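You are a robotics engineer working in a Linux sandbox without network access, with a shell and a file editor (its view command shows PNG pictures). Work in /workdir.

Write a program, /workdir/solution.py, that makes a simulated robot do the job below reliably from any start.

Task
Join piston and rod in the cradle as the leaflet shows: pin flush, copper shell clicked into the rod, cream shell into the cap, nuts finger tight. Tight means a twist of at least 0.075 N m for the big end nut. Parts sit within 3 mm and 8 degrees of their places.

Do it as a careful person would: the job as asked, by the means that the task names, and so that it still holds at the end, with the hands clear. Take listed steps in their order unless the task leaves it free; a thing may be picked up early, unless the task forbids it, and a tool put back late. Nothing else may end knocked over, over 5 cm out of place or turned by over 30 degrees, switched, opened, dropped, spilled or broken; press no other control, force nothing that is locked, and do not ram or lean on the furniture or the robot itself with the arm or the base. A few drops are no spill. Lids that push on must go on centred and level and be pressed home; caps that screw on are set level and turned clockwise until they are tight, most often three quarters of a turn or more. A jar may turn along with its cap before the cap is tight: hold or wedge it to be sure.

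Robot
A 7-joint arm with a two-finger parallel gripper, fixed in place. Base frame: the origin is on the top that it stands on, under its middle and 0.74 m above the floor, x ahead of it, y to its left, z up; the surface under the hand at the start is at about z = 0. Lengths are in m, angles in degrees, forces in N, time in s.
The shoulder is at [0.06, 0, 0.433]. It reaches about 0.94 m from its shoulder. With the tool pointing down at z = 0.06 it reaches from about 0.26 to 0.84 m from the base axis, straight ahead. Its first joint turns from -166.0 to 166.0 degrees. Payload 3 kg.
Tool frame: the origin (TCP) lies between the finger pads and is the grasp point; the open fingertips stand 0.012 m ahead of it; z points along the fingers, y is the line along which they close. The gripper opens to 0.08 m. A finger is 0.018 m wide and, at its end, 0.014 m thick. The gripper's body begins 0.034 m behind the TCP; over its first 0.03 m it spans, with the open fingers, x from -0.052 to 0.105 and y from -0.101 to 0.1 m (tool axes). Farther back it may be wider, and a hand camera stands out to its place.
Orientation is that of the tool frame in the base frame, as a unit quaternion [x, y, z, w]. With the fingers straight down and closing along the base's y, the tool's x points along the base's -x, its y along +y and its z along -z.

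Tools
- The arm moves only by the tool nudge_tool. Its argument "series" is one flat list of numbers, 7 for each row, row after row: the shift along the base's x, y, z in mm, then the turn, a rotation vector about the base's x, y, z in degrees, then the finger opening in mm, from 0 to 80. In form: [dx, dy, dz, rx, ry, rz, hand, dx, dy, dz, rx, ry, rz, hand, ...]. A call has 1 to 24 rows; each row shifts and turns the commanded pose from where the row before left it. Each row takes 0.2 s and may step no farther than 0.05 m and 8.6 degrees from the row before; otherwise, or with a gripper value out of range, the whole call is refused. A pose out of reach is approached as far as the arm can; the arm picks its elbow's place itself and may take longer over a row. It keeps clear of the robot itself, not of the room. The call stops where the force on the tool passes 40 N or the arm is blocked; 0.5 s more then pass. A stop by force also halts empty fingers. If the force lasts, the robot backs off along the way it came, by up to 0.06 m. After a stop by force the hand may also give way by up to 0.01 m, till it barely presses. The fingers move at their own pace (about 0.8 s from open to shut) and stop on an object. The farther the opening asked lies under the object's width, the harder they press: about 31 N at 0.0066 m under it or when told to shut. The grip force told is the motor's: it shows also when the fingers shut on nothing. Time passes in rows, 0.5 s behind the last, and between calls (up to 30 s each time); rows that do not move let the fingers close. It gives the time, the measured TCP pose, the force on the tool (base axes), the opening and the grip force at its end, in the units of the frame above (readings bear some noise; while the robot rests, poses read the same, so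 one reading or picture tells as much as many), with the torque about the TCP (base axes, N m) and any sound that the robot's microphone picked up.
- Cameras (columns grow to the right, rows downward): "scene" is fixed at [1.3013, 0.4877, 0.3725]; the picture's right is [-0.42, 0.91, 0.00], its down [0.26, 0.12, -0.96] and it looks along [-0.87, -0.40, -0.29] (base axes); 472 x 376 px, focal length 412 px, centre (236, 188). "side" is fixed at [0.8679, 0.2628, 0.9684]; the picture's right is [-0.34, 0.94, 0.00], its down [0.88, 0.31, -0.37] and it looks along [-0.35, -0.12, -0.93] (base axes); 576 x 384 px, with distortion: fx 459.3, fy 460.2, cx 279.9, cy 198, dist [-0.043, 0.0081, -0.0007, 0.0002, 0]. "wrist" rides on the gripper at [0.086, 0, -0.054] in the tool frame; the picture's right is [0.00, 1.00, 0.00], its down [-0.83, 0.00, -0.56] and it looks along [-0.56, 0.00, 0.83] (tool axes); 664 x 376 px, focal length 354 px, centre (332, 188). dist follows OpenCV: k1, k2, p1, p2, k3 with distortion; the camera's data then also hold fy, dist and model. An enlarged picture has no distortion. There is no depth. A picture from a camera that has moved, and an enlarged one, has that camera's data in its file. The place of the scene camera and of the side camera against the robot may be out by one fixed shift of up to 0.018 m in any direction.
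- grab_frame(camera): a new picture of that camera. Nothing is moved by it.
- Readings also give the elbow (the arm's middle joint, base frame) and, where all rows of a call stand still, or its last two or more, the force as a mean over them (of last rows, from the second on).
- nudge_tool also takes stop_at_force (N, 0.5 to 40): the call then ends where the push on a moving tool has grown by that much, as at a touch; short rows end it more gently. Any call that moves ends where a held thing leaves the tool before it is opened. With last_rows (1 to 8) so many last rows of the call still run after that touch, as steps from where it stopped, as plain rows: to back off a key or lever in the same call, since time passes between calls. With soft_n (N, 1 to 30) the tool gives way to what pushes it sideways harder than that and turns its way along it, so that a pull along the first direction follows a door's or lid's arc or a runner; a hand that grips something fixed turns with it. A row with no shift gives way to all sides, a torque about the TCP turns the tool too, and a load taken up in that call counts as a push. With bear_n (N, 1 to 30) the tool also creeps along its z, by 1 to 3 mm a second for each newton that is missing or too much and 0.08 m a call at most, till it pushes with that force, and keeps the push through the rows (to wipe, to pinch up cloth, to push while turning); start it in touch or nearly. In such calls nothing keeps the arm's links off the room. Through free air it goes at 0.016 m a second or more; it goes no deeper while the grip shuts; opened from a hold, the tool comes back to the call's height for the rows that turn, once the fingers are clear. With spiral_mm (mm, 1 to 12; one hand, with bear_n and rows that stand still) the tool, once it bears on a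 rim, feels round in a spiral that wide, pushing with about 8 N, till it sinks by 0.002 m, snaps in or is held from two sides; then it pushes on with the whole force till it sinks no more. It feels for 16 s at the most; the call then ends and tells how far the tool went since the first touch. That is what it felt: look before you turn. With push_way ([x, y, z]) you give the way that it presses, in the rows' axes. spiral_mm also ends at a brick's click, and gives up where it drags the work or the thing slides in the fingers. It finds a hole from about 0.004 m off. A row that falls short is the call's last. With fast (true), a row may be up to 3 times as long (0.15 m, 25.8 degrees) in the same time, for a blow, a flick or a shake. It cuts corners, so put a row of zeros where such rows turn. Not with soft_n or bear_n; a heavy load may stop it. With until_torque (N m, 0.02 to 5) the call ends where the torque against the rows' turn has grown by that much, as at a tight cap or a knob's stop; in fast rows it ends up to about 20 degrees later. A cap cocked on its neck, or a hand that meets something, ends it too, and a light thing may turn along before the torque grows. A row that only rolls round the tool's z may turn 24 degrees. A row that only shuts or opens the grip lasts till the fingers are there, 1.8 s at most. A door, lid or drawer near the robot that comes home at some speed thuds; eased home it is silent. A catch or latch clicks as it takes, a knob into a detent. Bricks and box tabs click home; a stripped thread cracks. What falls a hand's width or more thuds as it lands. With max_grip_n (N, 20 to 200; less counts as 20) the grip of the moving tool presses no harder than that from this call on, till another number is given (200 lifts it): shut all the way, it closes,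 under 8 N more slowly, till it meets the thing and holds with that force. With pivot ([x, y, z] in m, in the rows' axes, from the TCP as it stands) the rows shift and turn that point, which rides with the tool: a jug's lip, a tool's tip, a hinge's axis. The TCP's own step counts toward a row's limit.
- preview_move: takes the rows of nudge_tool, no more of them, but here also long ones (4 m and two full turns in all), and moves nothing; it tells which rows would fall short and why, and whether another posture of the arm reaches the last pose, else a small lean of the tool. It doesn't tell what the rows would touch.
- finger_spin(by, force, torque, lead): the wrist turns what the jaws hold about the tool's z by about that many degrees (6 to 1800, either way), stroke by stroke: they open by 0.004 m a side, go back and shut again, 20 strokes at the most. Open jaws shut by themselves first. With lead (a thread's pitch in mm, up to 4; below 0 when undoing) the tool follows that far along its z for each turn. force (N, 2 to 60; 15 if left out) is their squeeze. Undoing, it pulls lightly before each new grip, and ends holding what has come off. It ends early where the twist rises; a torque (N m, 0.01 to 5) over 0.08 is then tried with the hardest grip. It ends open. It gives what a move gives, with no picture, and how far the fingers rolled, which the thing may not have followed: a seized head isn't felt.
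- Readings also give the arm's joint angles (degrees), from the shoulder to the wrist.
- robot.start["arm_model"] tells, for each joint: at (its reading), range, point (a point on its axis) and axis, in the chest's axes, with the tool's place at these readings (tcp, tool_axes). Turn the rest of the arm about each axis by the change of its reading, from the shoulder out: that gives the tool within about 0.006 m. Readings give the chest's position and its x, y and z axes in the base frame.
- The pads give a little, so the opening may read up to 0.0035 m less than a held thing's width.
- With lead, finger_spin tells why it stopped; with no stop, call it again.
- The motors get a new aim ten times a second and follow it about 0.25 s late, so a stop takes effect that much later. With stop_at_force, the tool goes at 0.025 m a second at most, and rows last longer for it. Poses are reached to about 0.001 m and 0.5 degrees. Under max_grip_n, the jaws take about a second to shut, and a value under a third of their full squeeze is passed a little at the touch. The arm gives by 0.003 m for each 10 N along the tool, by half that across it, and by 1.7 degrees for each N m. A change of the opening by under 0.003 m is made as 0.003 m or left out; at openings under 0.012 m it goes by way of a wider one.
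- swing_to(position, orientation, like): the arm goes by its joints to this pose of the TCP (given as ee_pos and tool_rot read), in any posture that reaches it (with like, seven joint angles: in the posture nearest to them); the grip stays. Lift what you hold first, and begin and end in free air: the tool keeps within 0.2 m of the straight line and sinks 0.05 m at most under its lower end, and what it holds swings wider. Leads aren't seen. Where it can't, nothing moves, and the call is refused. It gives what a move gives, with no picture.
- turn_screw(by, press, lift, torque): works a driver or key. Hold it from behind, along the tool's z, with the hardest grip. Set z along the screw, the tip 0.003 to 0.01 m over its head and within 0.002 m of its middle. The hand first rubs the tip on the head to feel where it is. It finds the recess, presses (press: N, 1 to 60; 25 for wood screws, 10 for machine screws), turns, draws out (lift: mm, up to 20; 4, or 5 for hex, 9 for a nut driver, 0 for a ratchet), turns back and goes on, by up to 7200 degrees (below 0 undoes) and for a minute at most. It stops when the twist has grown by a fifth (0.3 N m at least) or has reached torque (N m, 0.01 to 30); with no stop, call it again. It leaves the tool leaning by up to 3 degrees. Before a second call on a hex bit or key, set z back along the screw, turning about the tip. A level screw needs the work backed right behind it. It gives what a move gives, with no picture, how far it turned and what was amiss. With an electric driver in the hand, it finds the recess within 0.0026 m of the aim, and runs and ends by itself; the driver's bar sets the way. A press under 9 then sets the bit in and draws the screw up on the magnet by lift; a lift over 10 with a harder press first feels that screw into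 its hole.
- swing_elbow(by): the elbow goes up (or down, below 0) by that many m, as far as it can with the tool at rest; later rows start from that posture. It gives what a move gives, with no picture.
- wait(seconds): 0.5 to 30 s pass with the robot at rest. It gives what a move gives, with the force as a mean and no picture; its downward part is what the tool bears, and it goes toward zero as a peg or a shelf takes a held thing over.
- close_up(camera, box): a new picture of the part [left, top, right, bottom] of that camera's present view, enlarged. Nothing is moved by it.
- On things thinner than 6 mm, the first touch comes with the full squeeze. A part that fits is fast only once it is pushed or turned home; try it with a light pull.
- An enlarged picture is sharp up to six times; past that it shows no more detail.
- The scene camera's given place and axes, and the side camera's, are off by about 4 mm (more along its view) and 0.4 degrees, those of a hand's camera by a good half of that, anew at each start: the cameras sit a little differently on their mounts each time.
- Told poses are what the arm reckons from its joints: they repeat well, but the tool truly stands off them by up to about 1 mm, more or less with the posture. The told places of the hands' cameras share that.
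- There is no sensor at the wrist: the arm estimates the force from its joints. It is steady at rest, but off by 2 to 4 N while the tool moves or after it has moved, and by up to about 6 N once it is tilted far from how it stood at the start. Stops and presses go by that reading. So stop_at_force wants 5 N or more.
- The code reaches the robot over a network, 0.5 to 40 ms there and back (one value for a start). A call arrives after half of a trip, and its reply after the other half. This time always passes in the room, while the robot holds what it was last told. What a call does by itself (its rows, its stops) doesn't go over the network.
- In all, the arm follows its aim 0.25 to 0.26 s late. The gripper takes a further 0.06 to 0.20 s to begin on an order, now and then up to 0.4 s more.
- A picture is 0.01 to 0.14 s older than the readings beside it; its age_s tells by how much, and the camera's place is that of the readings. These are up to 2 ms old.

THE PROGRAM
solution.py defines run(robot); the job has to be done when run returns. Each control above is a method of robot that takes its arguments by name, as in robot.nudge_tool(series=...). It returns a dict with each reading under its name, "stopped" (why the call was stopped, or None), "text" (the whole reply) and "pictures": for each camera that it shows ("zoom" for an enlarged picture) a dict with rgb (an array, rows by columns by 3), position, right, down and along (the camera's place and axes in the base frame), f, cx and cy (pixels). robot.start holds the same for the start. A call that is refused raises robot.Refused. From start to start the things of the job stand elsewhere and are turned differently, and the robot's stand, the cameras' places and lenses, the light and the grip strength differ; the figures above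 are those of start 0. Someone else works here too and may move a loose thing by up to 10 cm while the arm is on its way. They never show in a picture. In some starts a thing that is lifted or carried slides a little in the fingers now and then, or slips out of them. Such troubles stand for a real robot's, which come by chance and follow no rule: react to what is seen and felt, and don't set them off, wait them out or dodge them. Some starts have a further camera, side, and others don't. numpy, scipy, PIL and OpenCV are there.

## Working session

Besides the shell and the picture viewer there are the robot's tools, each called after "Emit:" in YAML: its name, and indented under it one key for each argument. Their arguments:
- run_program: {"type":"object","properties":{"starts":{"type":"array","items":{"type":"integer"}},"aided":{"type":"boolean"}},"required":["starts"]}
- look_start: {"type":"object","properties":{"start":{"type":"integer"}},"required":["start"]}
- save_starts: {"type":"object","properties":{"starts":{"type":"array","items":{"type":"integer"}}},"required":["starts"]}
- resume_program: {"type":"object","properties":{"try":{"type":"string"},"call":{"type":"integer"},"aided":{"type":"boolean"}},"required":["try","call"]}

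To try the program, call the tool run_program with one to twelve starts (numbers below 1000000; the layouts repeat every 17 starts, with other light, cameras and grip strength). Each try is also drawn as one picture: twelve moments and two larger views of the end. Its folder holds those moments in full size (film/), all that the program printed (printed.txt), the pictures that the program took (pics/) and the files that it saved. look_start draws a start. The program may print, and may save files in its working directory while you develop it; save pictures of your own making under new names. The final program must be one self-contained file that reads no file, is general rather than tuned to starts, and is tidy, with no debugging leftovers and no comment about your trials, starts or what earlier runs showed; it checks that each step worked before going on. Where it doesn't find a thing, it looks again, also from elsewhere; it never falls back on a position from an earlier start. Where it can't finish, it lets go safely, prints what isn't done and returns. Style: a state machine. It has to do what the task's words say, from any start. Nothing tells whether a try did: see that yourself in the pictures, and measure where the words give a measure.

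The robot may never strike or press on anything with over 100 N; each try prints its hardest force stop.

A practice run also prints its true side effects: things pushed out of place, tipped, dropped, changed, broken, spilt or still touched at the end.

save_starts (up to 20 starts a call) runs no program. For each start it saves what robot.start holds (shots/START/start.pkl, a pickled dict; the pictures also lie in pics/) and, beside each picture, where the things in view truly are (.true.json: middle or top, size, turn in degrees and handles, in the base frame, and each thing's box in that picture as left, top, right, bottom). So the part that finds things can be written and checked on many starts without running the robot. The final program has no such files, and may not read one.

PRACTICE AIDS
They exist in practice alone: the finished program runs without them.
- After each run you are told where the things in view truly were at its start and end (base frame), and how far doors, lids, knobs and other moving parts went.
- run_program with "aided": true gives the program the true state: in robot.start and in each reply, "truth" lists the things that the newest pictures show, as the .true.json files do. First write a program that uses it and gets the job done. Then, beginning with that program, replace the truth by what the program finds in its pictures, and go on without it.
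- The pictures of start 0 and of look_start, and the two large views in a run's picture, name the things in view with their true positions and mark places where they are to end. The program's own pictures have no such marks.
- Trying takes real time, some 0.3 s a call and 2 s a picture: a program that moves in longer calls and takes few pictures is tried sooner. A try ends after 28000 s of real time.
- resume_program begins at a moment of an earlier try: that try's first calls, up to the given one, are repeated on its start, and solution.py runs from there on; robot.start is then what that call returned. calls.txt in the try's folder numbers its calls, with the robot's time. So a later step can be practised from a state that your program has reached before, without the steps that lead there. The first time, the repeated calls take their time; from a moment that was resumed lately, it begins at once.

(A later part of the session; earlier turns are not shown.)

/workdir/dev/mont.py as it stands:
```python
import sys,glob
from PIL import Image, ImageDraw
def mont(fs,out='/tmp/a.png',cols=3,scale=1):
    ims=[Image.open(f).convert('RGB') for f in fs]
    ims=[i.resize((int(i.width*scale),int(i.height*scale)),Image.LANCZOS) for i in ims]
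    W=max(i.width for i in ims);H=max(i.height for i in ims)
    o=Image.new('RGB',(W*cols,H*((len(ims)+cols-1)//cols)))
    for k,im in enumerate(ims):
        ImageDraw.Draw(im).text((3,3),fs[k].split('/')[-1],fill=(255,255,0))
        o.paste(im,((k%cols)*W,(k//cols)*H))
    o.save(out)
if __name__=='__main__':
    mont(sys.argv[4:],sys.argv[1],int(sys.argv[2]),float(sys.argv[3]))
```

```bash
cd /workdir; cat dev/pic.py; ls runs/062_start1134/pics | sed -n 95,175p | tr '\n' ' '; cat src/g_hand.py src/i_job.py
```

```text
"""pic.py cols scale run:call,call ... -> /tmp/m.png"""
import subprocess, os, sys, glob
os.system('rm -f /tmp/m.png')
def files(name):
    d='/workdir/runs/'+name
    calls=[int(l.split()[0]) for l in open(d+'/calls.txt') if l.split()[-1] in ('close_up','grab_frame')]
    return dict(zip(calls,sorted((f for f in glob.glob(d+'/pics/*.png') if '/000_' not in f),key=lambda f:int(f.split('/')[-1].split('_')[0]))))
fs=[files(a.split(':')[0])[int(n)] for a in sys.argv[3:] for n in a.split(':')[1].split(',')]
subprocess.run(['python3','/workdir/dev/mont.py','/tmp/m.png',sys.argv[1],sys.argv[2],*fs])
104_zoom.json 104_zoom.png 109_zoom.json 109_zoom.png 111_zoom.json 111_zoom.png 116_zoom.json 116_zoom.png 120_zoom.json 120_zoom.png 124_zoom.json 124_zoom.png 126_zoom.json 126_zoom.png 131_zoom.json 131_zoom.png 137_zoom.json 137_zoom.png 143_zoom.json 143_zoom.png 151_zoom.json 151_zoom.png 168_zoom.json 168_zoom.png 171_wrist.json 171_wrist.png 178_zoom.json 178_zoom.png 180_zoom.json 180_zoom.png 183_zoom.json 183_zoom.png 185_zoom.json 185_zoom.png 187_zoom.json 187_zoom.png 190_zoom.json 190_zoom.png 195_wrist.json 195_wrist.png 216_wrist.json 216_wrist.png 218_wrist.json 218_wrist.png 228_zoom.json 228_zoom.png 232_zoom.json 232_zoom.png 234_zoom.json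 234_zoom.png 237_zoom.json 237_zoom.png 239_zoom.json 239_zoom.png 243_zoom.json 243_zoom.png 248_zoom.json 248_zoom.png 266_zoom.json 266_zoom.png 268_zoom.json 268_zoom.png 285_zoom.json 285_zoom.png 290_zoom.json 290_zoom.png 292_zoom.json 292_zoom.png 295_zoom.json 295_zoom.png 297_zoom.json 297_zoom.png 300_zoom.json 300_zoom.png 306_zoom.json 306_zoom.png 329_zoom.json 329_zoom.png 331_zoom.json 331_zoom.png 338_wrist.json 

# ---------------------------------------------------------------------------------- handling

@dataclass
class Plan:
    cost: float
    grasp: Grasp
    pick_posture: np.ndarray
    path: list                  # poses of the part, from free air to where it is let go
    place_posture: np.ndarray
    tools: list                 # the tool's poses where it takes the part and where it lets go
    outcome: np.ndarray = None  # where a part that is only laid down will come to rest


def cheapest(picks):
    return min((cost for cost, _ in picks.values()), default=np.inf)


def pushes(face):
    """The paths on which the shut fingertips can push along a frame's x up to its origin, and their costs."""
    paths, costs = [], []
    for aside, tilt, roll in product((0, 20, -20, 40, -40), range(28, 81, 4), (0, 180)):
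        tool = turn(y=180 - tilt) @ turn(z=roll)
        tips = apply(tool, fingertips(0).corners)
        nose = tips[tips[:, 0].argmax()] * [1, 0, 1]
        paths.append([face @ turn(x=aside) @ shift(x=-back) @ pose(-nose) @ tool for back in (50, 0)])
        costs.append((abs(tilt - 64) + abs(aside)) / 20)
    return paths, costs


class Hand:
    """Picks parts up, carries them and lets them go."""
    STANDOFF = shift(z=-42)
    MAKESHIFTS = ([(10, 0, 0, 0)], [(0, 0, 16, 0), (0, 0, 0, 5)], [(0, 0, 32, 0)],
                  [(0, 0, a, 5) for a in (16, -16, 32, -32)])       # the pads' skew, and their shift aside in mm

    def __init__(self, arm, bench, sight):
        self.arm, self.bench, self.sight = arm, bench, sight
        self.part = None
        self.plan = None
        self.hold = None        # the held part's pose in the tool's frame
        self.origin = None      # where the held part was taken from
        self.regrets = []       # poses of the tool in plans that failed

    def room(self, tools, opening, touched, without=()):
        """The room (mm) that the hand has at each pose; the fingers may meet the touched parts."""
        bench, tools = self.bench, np.reshape(tools, (-1, 4, 4))
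        room = (HAND + WRIST).gap(tools, bench.obstacles(*without)) - 2
        free = room > 0
        tips, things = fingers(opening), bench.things(*touched, *without) + CHOCKS.at(bench.board)
        grazing = np.interp(tips.gap(tools[free], bench.supports()), [-1, -0.1, 0], [0, 3, 30])
        room[free] = np.min([room[free], 2 * tips.gap(tools[free], things) - 2, grazing], 0)
        return room

    def costs(self, paths, openings, touched, without=()):
        """What it costs to take the tool along each path, and the posture at each path's beginning."""
        if not len(paths):
            return np.zeros(0), np.zeros((0, 7))
        paths, openings = np.array(paths), np.array(openings)
        room, costs, postures = np.full(len(paths), 30.0), np.full(len(paths), np.inf), np.zeros((len(paths), 7))
        for stage, opening in product(range(paths.shape[1])[::-1], set(openings)):
            live = (room > 0) & (openings == opening)
            room[live] = np.minimum(room[live], self.room(paths[live, stage], opening, touched, without))
        live = room > 0
        if live.any():
            arm, obstacles = self.arm.kinematics, self.bench.obstacles(*without)
            q, strain = arm.postures(paths[live, -1], obstacles)
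            for stage in range(paths.shape[1] - 1)[::-1]:
                q, reached = arm.solve(paths[live, stage], q, ease=0.02)
                strain = np.where(reached, np.maximum(strain, arm.strain(q)), np.inf)
            costs[live], postures[live] = strain + 3 * np.exp(-room[live] / 4), q
        for T in self.regrets:
            unlike = (paths[:, -1, :3] - T[:3]) / [0.4, 0.4, 0.4, 0.02]
            costs += 3 * np.exp(-(unlike ** 2).sum((1, 2)))
        return costs, postures

    def picks(self, part, grasps):
        """The grasps by which a part can be taken from where it lies, each with its cost and posture."""
        stages = np.array([self.STANDOFF, shift(z=-20), shift()])
        paths = [part.pose @ grasp.taking @ stages for grasp in grasps]
        costs, postures = self.costs(paths, [grasp.opening for grasp in grasps], [part])
        return {grasp: (cost + grasp.cost, q) for grasp, cost, q in zip(grasps, costs, postures) if np.isfinite(cost)}

    def any_picks(self, part):
        """All picks of a part; where it is hard to get at, those with the pads askew or to one side as well."""
        grasps = part.grasps + part.other_grasps
        picks = self.picks(part, grasps)
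        for more, makeshifts in enumerate(self.MAKESHIFTS, 1):
            if cheapest(picks) > 2.5 + more:
                odd = [Grasp(grasp.tool @ shift(x=side * aside), grasp.width, grasp.cost + more, side * np.array(skew))
                       for grasp, (*skew, aside), side in product(grasps, makeshifts, (1, -1)) if grasp.width < 65]
                picks.update(self.picks(part, odd))
        return picks

    def plans(self, part, picks, options, hosts=(), batch=150):
        """Those of the options (grasp, path of the part, cost) that the arm can carry out, the cheap ones first."""
        options = sorted(((cost + picks[grasp][0], grasp, path) for grasp, path, cost in options if grasp in picks),
                         key=lambda option: option[0])
        for first in range(0, len(options), batch):
            some = options[first:first + batch]
            tools = np.array([np.array(path) @ grasp.tool for _, grasp, path in some])
            tools = np.insert(tools, -1, tools[:, -1] @ self.STANDOFF, 1)       # the hand also has to get away
            costs, postures = self.costs(tools, [grasp.opening for _, grasp, _ in some], hosts, [part])
            ways = np.stack([[picks[grasp][1] for _, grasp, _ in some], postures], 1)
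            costs += 0.05 * np.abs(ways[:, 1] - ways[:, 0]).sum(1)
            costs += 25 * self.arm.kinematics.exposure(ways, self.bench.peril)
            plans = [Plan(cost + more, grasp, first, path, last, [part.pose @ grasp.taking, path[-1] @ grasp.tool])
                     for (cost, grasp, path), more, (first, last) in zip(some, costs, ways) if np.isfinite(more)]
            yield from sorted(plans, key=lambda plan: plan.cost)

    def pick(self, part, plan):
        """Take a part by the plan's grasp, after a last look that it is still there, and lift it."""
        arm, grasp = self.arm, plan.grasp
        arm.travel(part.pose @ grasp.taking @ self.STANDOFF, plan.pick_posture, self.bench.obstacles())
        arm.set_grip(grasp.opening)
        view = arm.picture(part.middle, part.shape.radius + 0.01)
        seen = self.sight.track(part, [view], [part.pose], 3, spread(0.7, 0.7), reach=1, sway=0)
        if seen.agreement < 0.45:
            raise Lost(part, 'has been moved')
        self.origin = moved(part.pose, apply(seen.pose, part.shape.middle) - part.middle + arm.drift(view))
        tool = self.origin @ grasp.taking
        arm.glide(tool @ shift(z=-28))
        if not arm.go(tool, step=2.5, stop_at_force=7) and apart(arm.pose, tool)[0] > 3.5:
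            arm.glide(tool @ self.STANDOFF)
            raise Setback(f'the fingers met something on their way to the {part.name}')
        arm.set_grip(0)
        if not -5 < arm.opening - grasp.width < 2.5:
            arm.set_grip(grasp.opening)
            self.withdraw()
            raise Setback(f'the fingers did not get the {part.name}')
        self.part, self.plan, self.hold = part, plan, inverse(arm.pose) @ tool @ inverse(grasp.tool)
        self.hold[1, 3] = inverse(grasp.tool)[1, 3]
        self.feel()
        self.lift()

    def lift(self):
        """Raise the held part straight up until it is free, and then draw it a little back as well."""
        part, away = self.part, (18 * EZ - 12 * self.arm.pose[:3, 2]) * MM
        ways = [[moved(part.pose, rise * MM * EZ + share * away) for share in (0, 0.5, 1)] for rise in (12, 24, 36, 48)]
        gaps = [part.shape.boxes.gap(way, self.bench.things(part)).min() for way in ways]
        self.move(*ways[np.argmax(np.greater(gaps, 2))][::2])

    def feel(self):
        """Make sure that the fingers still hold the part, and keep track of where it is."""
        part = self.part
        part.pose = self.arm.pose @ self.hold
        if self.arm.opening < self.plan.grasp.width - 5:
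            self.part = None
            raise Lost(part, 'has slipped out of the fingers')

    def move(self, *path, **options):
        """Take the held part straight through free air."""
        try:
            self.arm.glide(*[T @ inverse(self.hold) for T in path], **options)
        finally:
            self.feel()

    def push(self, *path, force=6):
        """Take the held part along a path on which it may meet something; returns the mm left to its end."""
        self.arm.go(*[T @ inverse(self.hold) for T in path], step=2.5, stop_at_force=force)
        self.feel()
        return apart(self.part.pose, path[-1])[0]

    def carry(self, place, posture):
        """Take the held part to a place in free air."""
        bench, load = self.bench, self.part.shape.boxes.at(self.hold)
        try:
            self.arm.travel(place @ inverse(self.hold), posture, bench.obstacles(self.part), load, bench.peril)
        finally:
            self.feel()

    def aim(self, hosts=(), ahead=0.0):
        """Measure how the part sits in the fingers, in one picture with what it is to meet; returns the view."""
        arm, part = self.arm, self.part
        self.feel()
        view = arm.picture(part.middle, part.shape.radius + 0.008 + ahead)
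        grip, ray = inverse(self.hold), unit(part.middle - view.eye) * MM
        strays = [moved(arm.pose @ turn(y=a) @ self.hold, ray * k) for a in range(-21, 22, 3) for k in range(-6, 7, 3)]
        doubt = spread([1.5, 0.4, 1.5], [0.5, 3, 0.5])
        seen = self.sight.track(part, [view], strays, 10, doubt, hosts=hosts, about=grip)
        if seen.agreement < 0.4:
            raise Setback(f'the {part.name} has shifted in the fingers')
        self.hold = inverse(arm.pose) @ seen.pose
        self.feel()
        return view

    def cramped(self, place, hosts=()):
        """Whether the hand would hit something with the held part in a place."""
        return self.room(place @ inverse(self.hold), self.plan.grasp.opening, hosts, [self.part])[0] <= -3

    def landing(self, place, tool):
        """A place for the held part or, if it sits too crooked for that, where it comes with the tool as planned."""
        if not self.cramped(place):
            return place
        return max(tool @ self.hold, self.bench.rested(self.part.shape, tool @ self.hold), key=lambda T: T[2, 3])

    def set_down(self, place):
        """Lower the held part onto the bench and let it go."""
        self.push(moved(place, -EZ * 0.3 * MM), force=5)
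        self.release(10)
        self.withdraw()

    def put_back(self):
        """Lay the held part down where it came from or, if there is no way there, right under the hand."""
        place = self.landing(self.origin, self.plan.tools[0])
        try:
            self.carry(moved(place, EZ * 0.03), self.plan.pick_posture)
        except Unreachable:
            place = self.bench.rested(self.part.shape, self.part.pose)
        self.set_down(place)

    def back_off(self):
        """Draw the empty hand back and up from among the things, feeling its way."""
        arm, back = self.arm, self.arm.pose @ shift(z=-25)
        if arm.pose[2, 3] < 0.3:
            arm.set_grip(arm.opening + 6)
            arm.go(back, step=5, stop_at_force=8)
            arm.go(moved(arm.aim, EZ * 0.06), step=5, stop_at_force=8)

    def release(self, gap):
        self.arm.set_grip(self.plan.grasp.width + gap)
        self.part = None

    def withdraw(self, distance=40):
        self.arm.glide(self.arm.aim @ shift(z=-distance))

    def reach(self, paths, costs, opening, touched):
        """Bring the empty fingers to the beginning of the cheapest of some paths of the tool; returns that path."""
        more, postures = self.costs(paths, [opening] * len(paths), touched)
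        best = np.argmin(more + costs + 0.1 * np.abs(postures - self.arm.q).sum(1))
        if not np.isfinite(more[best]):
            raise Setback(f'the fingers cannot get at the {touched[0].name}')
        self.arm.travel(paths[best][0], postures[best], self.bench.obstacles())
        self.arm.set_grip(opening)
        return paths[best]

    def shove(self, face, proud, force, touched):
        """Push a thing that stands some mm proud of a frame along the frame's x, with the shut fingertips."""
        arm, along = self.arm, face[:3, 0] * MM
        start, home = self.reach(*pushes(face), 0, touched)
        arm.glide(moved(home, -along * (proud + 5)))
        arm.go(moved(home, along), step=2.5, stop_at_force=force)
        arm.glide(start)
        arm.set_grip(60)


# ------------------------------------------------------------------------------ state machine

class Job:
    """The states of the job; each does its work and returns the next one."""
    PATIENCE = 12               # rounds that one step of the leaflet may take

    def __init__(self, robot):
        self.arm, self.bench = Arm(robot), Bench()
        self.sight = Sight(self.arm, self.bench)
        self.hand = Hand(self.arm, self.bench, self.sight)
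        bench = self.bench
        self.steps = [SeatPiston(self, bench.piston, [bench.fixture]),
                      StandRod(self, bench.rod, [bench.piston, bench.fixture]),
                      InsertPin(self, bench.pin, [bench.piston, bench.rod]),
                      ClickShell(self, bench.copper, bench.rod, shift(z=ROD_LENGTH)),
                      ClickShell(self, bench.cream, bench.cap, turn(y=180)),
                      FitCap(self, bench.cap, [bench.rod]),
                      RunNut(self, bench.nuts[0], 1),
                      RunNut(self, bench.nuts[1], -1)]
        self.precautions = [Clear(step, step.part) for step in self.steps[2:]]
        self.task = self.plan = None
        self.fall = None        # a loose part that has just been lost, and its last pose
        self.oriented = False
        self.rounds = Counter()

    def run(self):
        state = self.orient
        while state:
            try:
                state = state()
            except Lost as loss:
                print(f'Setback: {loss}.')
                self.fall = None if loss.part.engaged else (loss.part, loss.part.pose)
                loss.part.pose, loss.part.engaged = None, False
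                state = self.recover
            except Setback as setback:
                print(f'Setback: {setback}.')
                self.hand.regrets += self.plan.tools if self.plan else []
                state = self.recover

    def undone(self):
        return [step for step in self.steps if not step.part.fitted]

    def orient(self):
        self.sight.find_cradle()
        self.sight.calibrate()
        self.oriented = True
        return self.choose

    def choose(self):
        self.plan = None
        if not self.undone():
            return self.review
        self.task = step = self.undone()[0]
        if self.fall:
            return self.trace_fall
        if self.bench.missing():
            return self.search
        if step.part is self.bench.rod and self.precautions:
            return self.make_room
        self.rounds[step] += 1
        if self.rounds[step] > self.PATIENCE:
            return self.leave
        if step.part.engaged:
            return self.check
        self.task, self.plan = step.prepare()
        return self.fetch

    def trace_fall(self):
        fall, self.fall = self.fall, None
        self.sight.search_perches(*fall)
        return self.choose

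    def search(self):
        """Find the missing parts; one that shows nowhere on the bench may have dropped into its seat."""
        if self.sight.survey():
            return self.choose
        step, missing = self.task, self.bench.missing()
        print(f'Setback: the {missing[0].name} is nowhere to be seen.')
        self.rounds['vain searches'] += 1
        if self.rounds['vain searches'] > 2:
            return self.leave
        if missing == [step.part] and step.seats():
            step.part.pose, step.part.engaged = step.seats()[0], True
            return self.check
        return self.search

    def make_room(self):
        precaution = self.precautions[0]
        self.rounds[precaution] += 1
        if self.rounds[precaution] > 3 or not precaution.needed():
            self.precautions.remove(precaution)
            return self.choose
        self.task, self.plan = precaution.prepare()
        return self.fetch

    def fetch(self):
        self.hand.pick(self.task.part, self.plan)
        self.hand.carry(self.plan.path[0], self.plan.place_posture)
        self.hand.aim()
        return self.fit

    def fit(self):
        self.task.fit(self.plan)
        return self.check

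    def check(self):
        self.task.check()
        self.task.finish()
        return self.choose

    def review(self):
        """Make sure that the later steps have not undone the first ones."""
        for check in [self.task.measure_rod, *(step.check for step in self.steps[:3])]:
            try:
                check()
            except Setback as setback:
                print(f'In doubt: {setback}.')
        return self.leave

    def recover(self):
        self.plan = None
        self.rounds['setbacks'] += 1
        if self.rounds['setbacks'] > 3 * self.PATIENCE:
            return self.leave
        if self.hand.part:
            self.hand.put_back()
        self.hand.back_off()
        if not self.oriented:
            return self.orient
        for look in (self.sight.follow_cradle, self.sight.find_leaflet):
            with suppress(Unreachable):
                look()
        return self.choose

    def leave(self):
        with suppress(Setback):
            if self.hand.part:
                self.hand.put_back()
        with suppress(Setback):
            if self.oriented:
                self.sight.retire()
        undone = ', '.join(step.part.name for step in self.undone())
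        print(f'Not fitted: {undone}.' if undone else 'Piston and rod are joined.')


def run(robot):
    Job(robot).run()
```

```bash
cd /workdir; sed -n 225,408p runs/062_start1134/calls.txt | awk '{printf "%s:%s:%s ", $1,$2,substr($4,1,5)}'; echo; cd dev; python3 pic.py 4 0.5 062_start1134:289,291,298,300,302,304,319,329,331,333,351,372,374,376,398,409
```

```text
225:329.5:swing 226:330.6:swing 227:331.4:swing 228:332.2:swing 229:332.9:swing 230:333.0:close 231:334.1:nudge 232:334.1:close 233:335.1:nudge 234:338.0:nudge 235:338.9:nudge 236:340.0:nudge 237:341.6:swing 238:344.4:swing 239:347.1:swing 240:348.2:nudge 241:348.9:nudge 242:352.3:nudge 243:353.4:nudge 244:354.7:nudge 245:357.5:swing 246:360.1:swing 247:361.0:swing 248:361.1:close 249:362.4:swing 250:364.7:swing 251:366.0:swing 252:366.0:close 253:368.2:swing 254:368.2:close 255:369.4:swing 256:371.4:swing 257:371.4:close 258:373.8:swing 259:373.8:close 260:379.0:swing 261:381.7:swing 262:381.7:close 263:385.7:swing 264:388.3:swing 265:389.3:swing 266:390.4:nudge 267:390.4:close 268:391.2:nudge 269:394.2:nudge 270:395.1:nudge 271:396.2:nudge 272:397.7:swing 273:398.6:swing 274:399.4:swing 275:400.4:swing 276:401.3:swing 277:402.2:swing 278:403.1:swing 279:404.0:swing 280:404.9:swing 281:405.8:swing 282:406.7:swing 283:407.5:swing 284:408.4:swing 285:409.5:swing 286:410.4:swing 287:411.2:swing 288:412.0:swing 289:412.0:close 290:412.9:nudge 291:412.9:close 292:413.9:nudge 293:414.9:nudge 294:415.9:nudge 295:417.6:nudge 296:420.5:nudge 297:421.7:swing 298:421.7:grab_ 299:423.4:swing 300:423.4:grab_ 301:425.9:swing 302:425.9:close 303:432.0:swing 304:432.0:close 305:435.8:swing 306:438.5:swing 307:439.4:swing 308:439.4:close 309:440.6:swing 310:442.8:swing 311:442.8:close 312:444.5:swing 313:444.5:close 314:448.8:swing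 315:448.8:close 316:452.9:swing 317:453.9:swing 318:455.2:nudge 319:455.2:close 320:456.1:nudge 321:459.0:nudge 322:459.9:nudge 323:461.0:nudge 324:462.9:swing 325:463.8:nudge 326:465.3:nudge 327:468.5:nudge 328:469.6:swing 329:469.6:grab_ 330:471.2:swing 331:471.2:grab_ 332:473.4:swing 333:473.4:close 334:480.1:swing 335:480.1:close 336:483.8:swing 337:486.6:swing 338:486.6:close 339:487.8:swing 340:490.0:swing 341:490.0:close 342:493.3:swing 343:494.2:swing 344:494.3:close 345:499.2:swing 346:501.8:swing 347:501.8:close 348:506.5:swing 349:508.3:swing 350:509.2:nudge 351:509.2:close 352:510.0:nudge 353:513.0:nudge 354:514.1:nudge 355:515.6:nudge 356:516.3:nudge 357:517.5:swing 358:518.2:swing 359:519.0:swing 360:519.9:swing 361:520.7:swing 362:521.5:swing 363:522.4:swing 364:523.2:swing 365:524.1:swing 366:525.0:swing 367:525.8:swing 368:527.3:nudge 369:529.0:nudge 370:532.1:nudge 371:533.8:swing 372:533.8:grab_ 373:535.6:swing 374:535.6:grab_ 375:538.4:swing 376:538.5:close 377:538.5:close 378:538.5:close 379:538.5:close 380:540.3:swing 381:540.3:close 382:540.3:close 383:540.3:close 384:540.4:close 385:542.0:swing 386:543.1:swing 387:544.1:swing 388:544.1:close 389:544.2:close 390:544.2:close 391:544.2:close 392:546.4:swing 393:546.4:close 394:546.4:close 395:546.4:close 396:546.5:close 397:548.4:swing 398:548.4:close 399:548.4:close 400:548.4:close 401:548.4:close 402:551.3:swing 403:553.7:swing 404:553.7:close 405:553.7:close 406:553.8:close 407:553.8:close 408:570.0:swing 
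```

View /tmp/m.png

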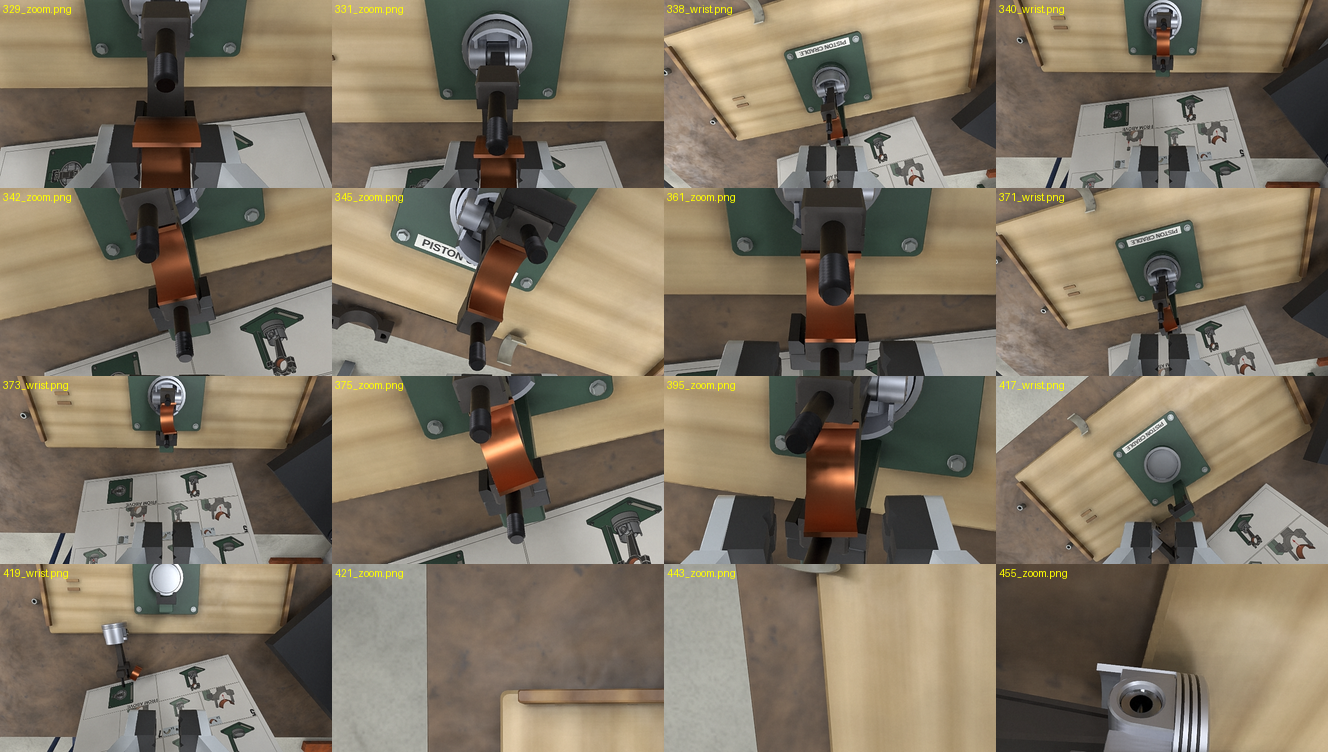

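```bash
cd /workdir/dev; python3 pic.py 3 0.75 062_start1134:302,304,315,319,333,335,344,347,351; cat ../src/b_models.py; cat t_cal.py | head -50
```

```text
# ------------------------------------------------------------------------------------ models
# The cradle's frame has its origin on the table under the cup, x along the board and y toward
# the post. A part's frame has x along its bore and z upward, as the part sits in the cradle.

BORE = turn(*[120 / np.sqrt(3)] * 3)            # lays a solid of revolution along x
BOARD_TOP, PLATE_TOP, CUP_FLOOR, TABLE_FRONT = 12.0, 24.0, 45.8, -235.0
PIN_HEIGHT, ROD_LENGTH, STUD_Y, STUD_TOP = 25.6, 104.8, 29.5, 134.2
CAP_HEIGHT, CAP_BACK, NUT_HEIGHT, PITCH, PIN_LENGTH = 19.6, 29.3, 13.4, 1.25, 54.0
ROD_LEAN = 7.0
PISTON_SEAT = shift(z=CUP_FLOOR)
ROD_SEAT = shift(z=CUP_FLOOR + PIN_HEIGHT) @ turn(x=-ROD_LEAN)
ROD_BOSS = shift(y=-36.5, z=96) @ turn(z=90)    # where a push along x leans the rod into its fork

CRADLE = Shape([
    loft([[(x, y, z) for x, y in rounded_square(half, 7)] for half, z in [(80, 12), (80, 23.2), (79, 24.2)]]),
    block(-55, 55, -75, -60.8, 24.2, 24.3),
    lathe([(37.8, 45), (37.8, 53.9), (32.9, 53.9), (32, 52), (32, CUP_FLOOR)]),
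    block(-11.8, 11.8, 56, 73.6, 24.2, 160.3),
    put(ROD_SEAT, block(-16.9, 16.9, 37.3, 48.3, 83.3, 99)),
    *[put(ROD_SEAT, prism([(s * 10.5, 37.3), (s * 10.5, 31), (s * 12.5, 28.6), (s * 15, 28.6), (s * 16.9, 31),
                           (s * 16.9, 37.3)], 83.3, 99)) for s in (1, -1)]])
PISTON = Shape([
    lathe([(30.8, 0.5), (30.8, 11.6)]),
    *twice(arc(27.9, 31, 11.6, 47.1, 46, 134, 11),
           put(shift(z=PIN_HEIGHT) @ BORE, tube(8.2, 12.45, 11.3, 26.3)),
           block(18, 20.9, 11, 22, 11.6, 35.6), block(18, 20.9, -22, -11, 11.6, 35.6))])
ROD = Shape([
    put(BORE, tube(8.7, 12.3, -9.85, 9.85)),
    put(BORE, prism([(-8.5, 9), (8.5, 9), (14.45, 81), (-14.45, 81)], -6.5, 6.5)),
    put(shift(z=ROD_LENGTH) @ BORE, arc(21.65, 27.6, -10, 10, 180, 360)),
    *twice(block(-10, 10, 21.8, 36.5, 87.3, ROD_LENGTH),
           put(shift(y=STUD_Y), lathe([(3.7, ROD_LENGTH), (3.7, STUD_TOP - 1), (2.7, STUD_TOP)], n=16)))])
PIN = Shape([put(BORE, tube(4.3, 7.9, -26.8, 26.8))])
PIN_HOLE = Shape([put(BORE, lathe([(4.3, 26.7), (4.3, 26.8)]))])       # tells a flush pin from an empty bore
SHELL = Shape([put(BORE, arc(19.5, 21.5, -9.82, 9.82, 180, 360))])
CAP_SECTIONS = [(37.4, 0, CAP_HEIGHT), (21.65, 0, CAP_HEIGHT), (21.2, 4.4, CAP_HEIGHT), (19.4, 9.6, CAP_HEIGHT),
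                (17.2, 13.1, 21.6), (14.7, 15.9, 23.4), (11.95, 18.05, 24.9), (11.9, 18.1, 29.3), (8.1, 20.1, 29.3),
                (4.1, 21.3, 29.3)]              # y, and the lowest and highest z there
CAP = Shape([
    loft([[(-10, y, low), (10, y, low), (10, y, high), (-10, y, high)]
          for y, low, high in [*CAP_SECTIONS, (0, 21.65, 29.3), *np.array(CAP_SECTIONS[::-1]) * [-1, 1, 1]]]),
    *twice(loft([[(4.6 * np.cos(a), max(STUD_Y + 4.6 * np.sin(a), inner), z) for a in np.arange(16) * np.pi / 8]
                 for inner, z in [(27.6, 0), (0, CAP_HEIGHT)]]))],
    Boxes([[-10, 10, -y, y, 0, z] for y, z in [(37.4, CAP_HEIGHT), (18, 23.5), (12, CAP_BACK)]]))
NUT = Shape([lathe([(7.5, -5.7), (7.5, 5.7)], n=6), tube(4.3, 6.3, -NUT_HEIGHT / 2, NUT_HEIGHT / 2, 24)])
STUD = Shape([lathe([(3.7, 10), (3.7, 27.6), (3.15, 29.1), (2.9, 29.35), (2.5, 29.4)])])      # from the cap's foot up
SHEET = Shape([put(turn(x=54), block(-216, 216, 0, 327, -1, 0))],       # the leaflet, from the middle of its foot
              Boxes([[-230, 230, 0, 335, -150, 0]]).at(shift(y=-7) @ turn(x=54)))

# The furniture of the job in the cradle's frame. Until it is measured, the leaflet may stand anywhere behind the board.
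LEVEL = Boxes([[-1000, 1000, -1000, 1000, -100, 0]])
TABLE = Boxes([[-600, 600, TABLE_FRONT, 420, -100, 0]])
BOARD = Boxes([[-310, 310, -170, 130, 0, BOARD_TOP]])
RAILS = Boxes([[-310, -296, -160, 120, 12, 25], [296, 310, -160, 120, 12, 25]])
CHOCKS = Boxes([[215, 245, -4, 3, 12, 17], [215, 245, 17, 24, 12, 17]])
FIXTURE = (Boxes([[-80, 80, -80, 80, 12, 24.5], [-12, 12, 56, 74, 24, 161]])
           + sum((Boxes([[-38, 38, -16, 16, 24, 54]]).at(turn(z=a)) for a in (0, 45, 90, 135)), Boxes())
           + Boxes([[-17, 17, 37.3, 49, 83, 100], [-17, -10.5, 28, 38, 83, 100],
                    [10.5, 17, 28, 38, 83, 100]]).at(ROD_SEAT))
BOLTS = Boxes([[x - 7, x + 7, y - 7, y + 7, 24, 30] for x in (-69, 69) for y in (-69, 69)])
LABEL = Boxes([[-55, 55, -75, -61, 24, 27]])
BOARD_EDGES = Boxes([[-310, 310, -170, -169, 0, 14], [-310, 310, 129, 130, 0, 14]])
CLUTTER = Boxes([[-500, 500, -250, 150, 0, 90]])       # where parts that are not yet found may stand
LEAFLET = Boxes([[-330, 330, 0, 330, -150, 0]]).at(shift(y=152) @ turn(x=54))

# The robot's stand and column in the base frame, and the hand in the tool's frame.
STAND = Boxes([[-210, 152, -132, 217, 68, 102], [-80, 130, -70, 70, 100, 520], [-200, -120, 150, 230, 100, 1200]])
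HAND = Boxes([[-21, 21, -103, 103, -65, -34], [-32, 32, -104, 104, -112, -65], [-54, -30, -17, 17, -83, -42],
              [72, 108, -20, 20, -86, -48], [28, 80, -10, 10, -104, -74]])
WRIST = sum((Boxes([[-47, 47, -33, 33, -290, -110]]).at(turn(z=a)) for a in (0, 90)),
            Boxes([[-42, 42, -95, 108, -152, -110]]))
MOUNT = shift(85.7, 0, -54.8) @ turn(y=-34.24) @ turn(z=90)


def fingers(opening):
    """The boxes of both fingers at an opening in mm."""
    parts = [(6.3, 14.2, 8, 11.9), (8.1, 14.2, 8, 10.6), (8.9, 14.2, -5.5, 8.9), (10.5, 19, -14, -5.5),
             (10.5, 25, -34, -14)]
    finger = Boxes([[-half, half, opening / 2, opening / 2 + thick, z0, z1] for half, thick, z0, z1 in parts])
    return finger + finger.at(turn(z=180))


def fingertips(opening):
    """The shape of both fingertips, which tells where the camera sits on its mount."""
    side = [(8.8, -5.5), (8.8, 8.6), (7.9, 10.5), (6, 11.8), (-6, 11.8), (-7.9, 10.5), (-8.8, 8.6), (-8.8, -5.5)]
    return Shape(twice(*[loft([[(x, opening / 2 + y, z) for x, z in side] for y in ends])
                         for ends in [(0, 9.3), (9.3, 14.2)]]))
from off import *
import sol
class Bare(Run):
    def __init__(s,name):
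        s.d='/workdir/runs/'+name
        s.rows=[l.split() for l in open(s.d+'/calls.txt')]
        s.calls=[int(r[0]) for r in s.rows if r[-1] in ('close_up','grab_frame')]
        s.files=dict(zip(s.calls,sorted((f for f in glob.glob(s.d+'/pics/*.png') if '/000_' not in f),key=lambda f:int(f.split('/')[-1].split('_')[0]))))
        s.st={'corr':np.eye(4)}; s.bench=Bench(); s.sight=Sight(None,s.bench)
    def calibs(s):
        names=[r[-1] for r in s.rows]
        for k in range(1,min(len(names)-1,140)):
            if names[k-1:k+2]==['nudge_tool','close_up','nudge_tool'] and names[k-2] in ('close_up','grab_frame'):
                yield [c for c in s.calls if c<=k][-5:], k+1
def rough(R,n,T):
    view=R.view(n)
    g=match(CRADLE,[T@turn(z=a) for a in range(-8,9)],view,25,1.5)[0]
    f=R.sight.fit(R.bench.fixture,[view],g,spread([5,5,3],[.3,.3,2]),2,sway=0)
    return pose(f.pose[:3,3]*[1,1,0])@turn(z=R.sight.heading(f.pose))
if __name__=='__main__':
    R=Bare('059_start1123'); T0=pose([.343,.35,0])@turn(z=45); items=[]
    for ns,fn in R.calibs():
        T=rough(R,ns[0],T0); views=[R.view(n) for n in ns[1:]]; fv=R.view(fn,30); tips=fingertips(30)
        corr,C=calibrate(T,views,fv,tips)
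        print(ns,fn,'rough',T[:3,3]/MM,'corr',corr[:3,3]/MM,Rotation.from_matrix(corr[:3,:3]).as_rotvec(degrees=True),'cradle',C[:3,3]/MM,round(R.sight.heading(C),2),[round(agreement(CRADLE,C,[v]),2) for v in views],round(agreement(tips,np.eye(4),[fv]),2))
        items+=[(fv,[(tips,np.eye(4))]),(views[0],[(CRADLE,C)])]
    show(items,cols=2)
```

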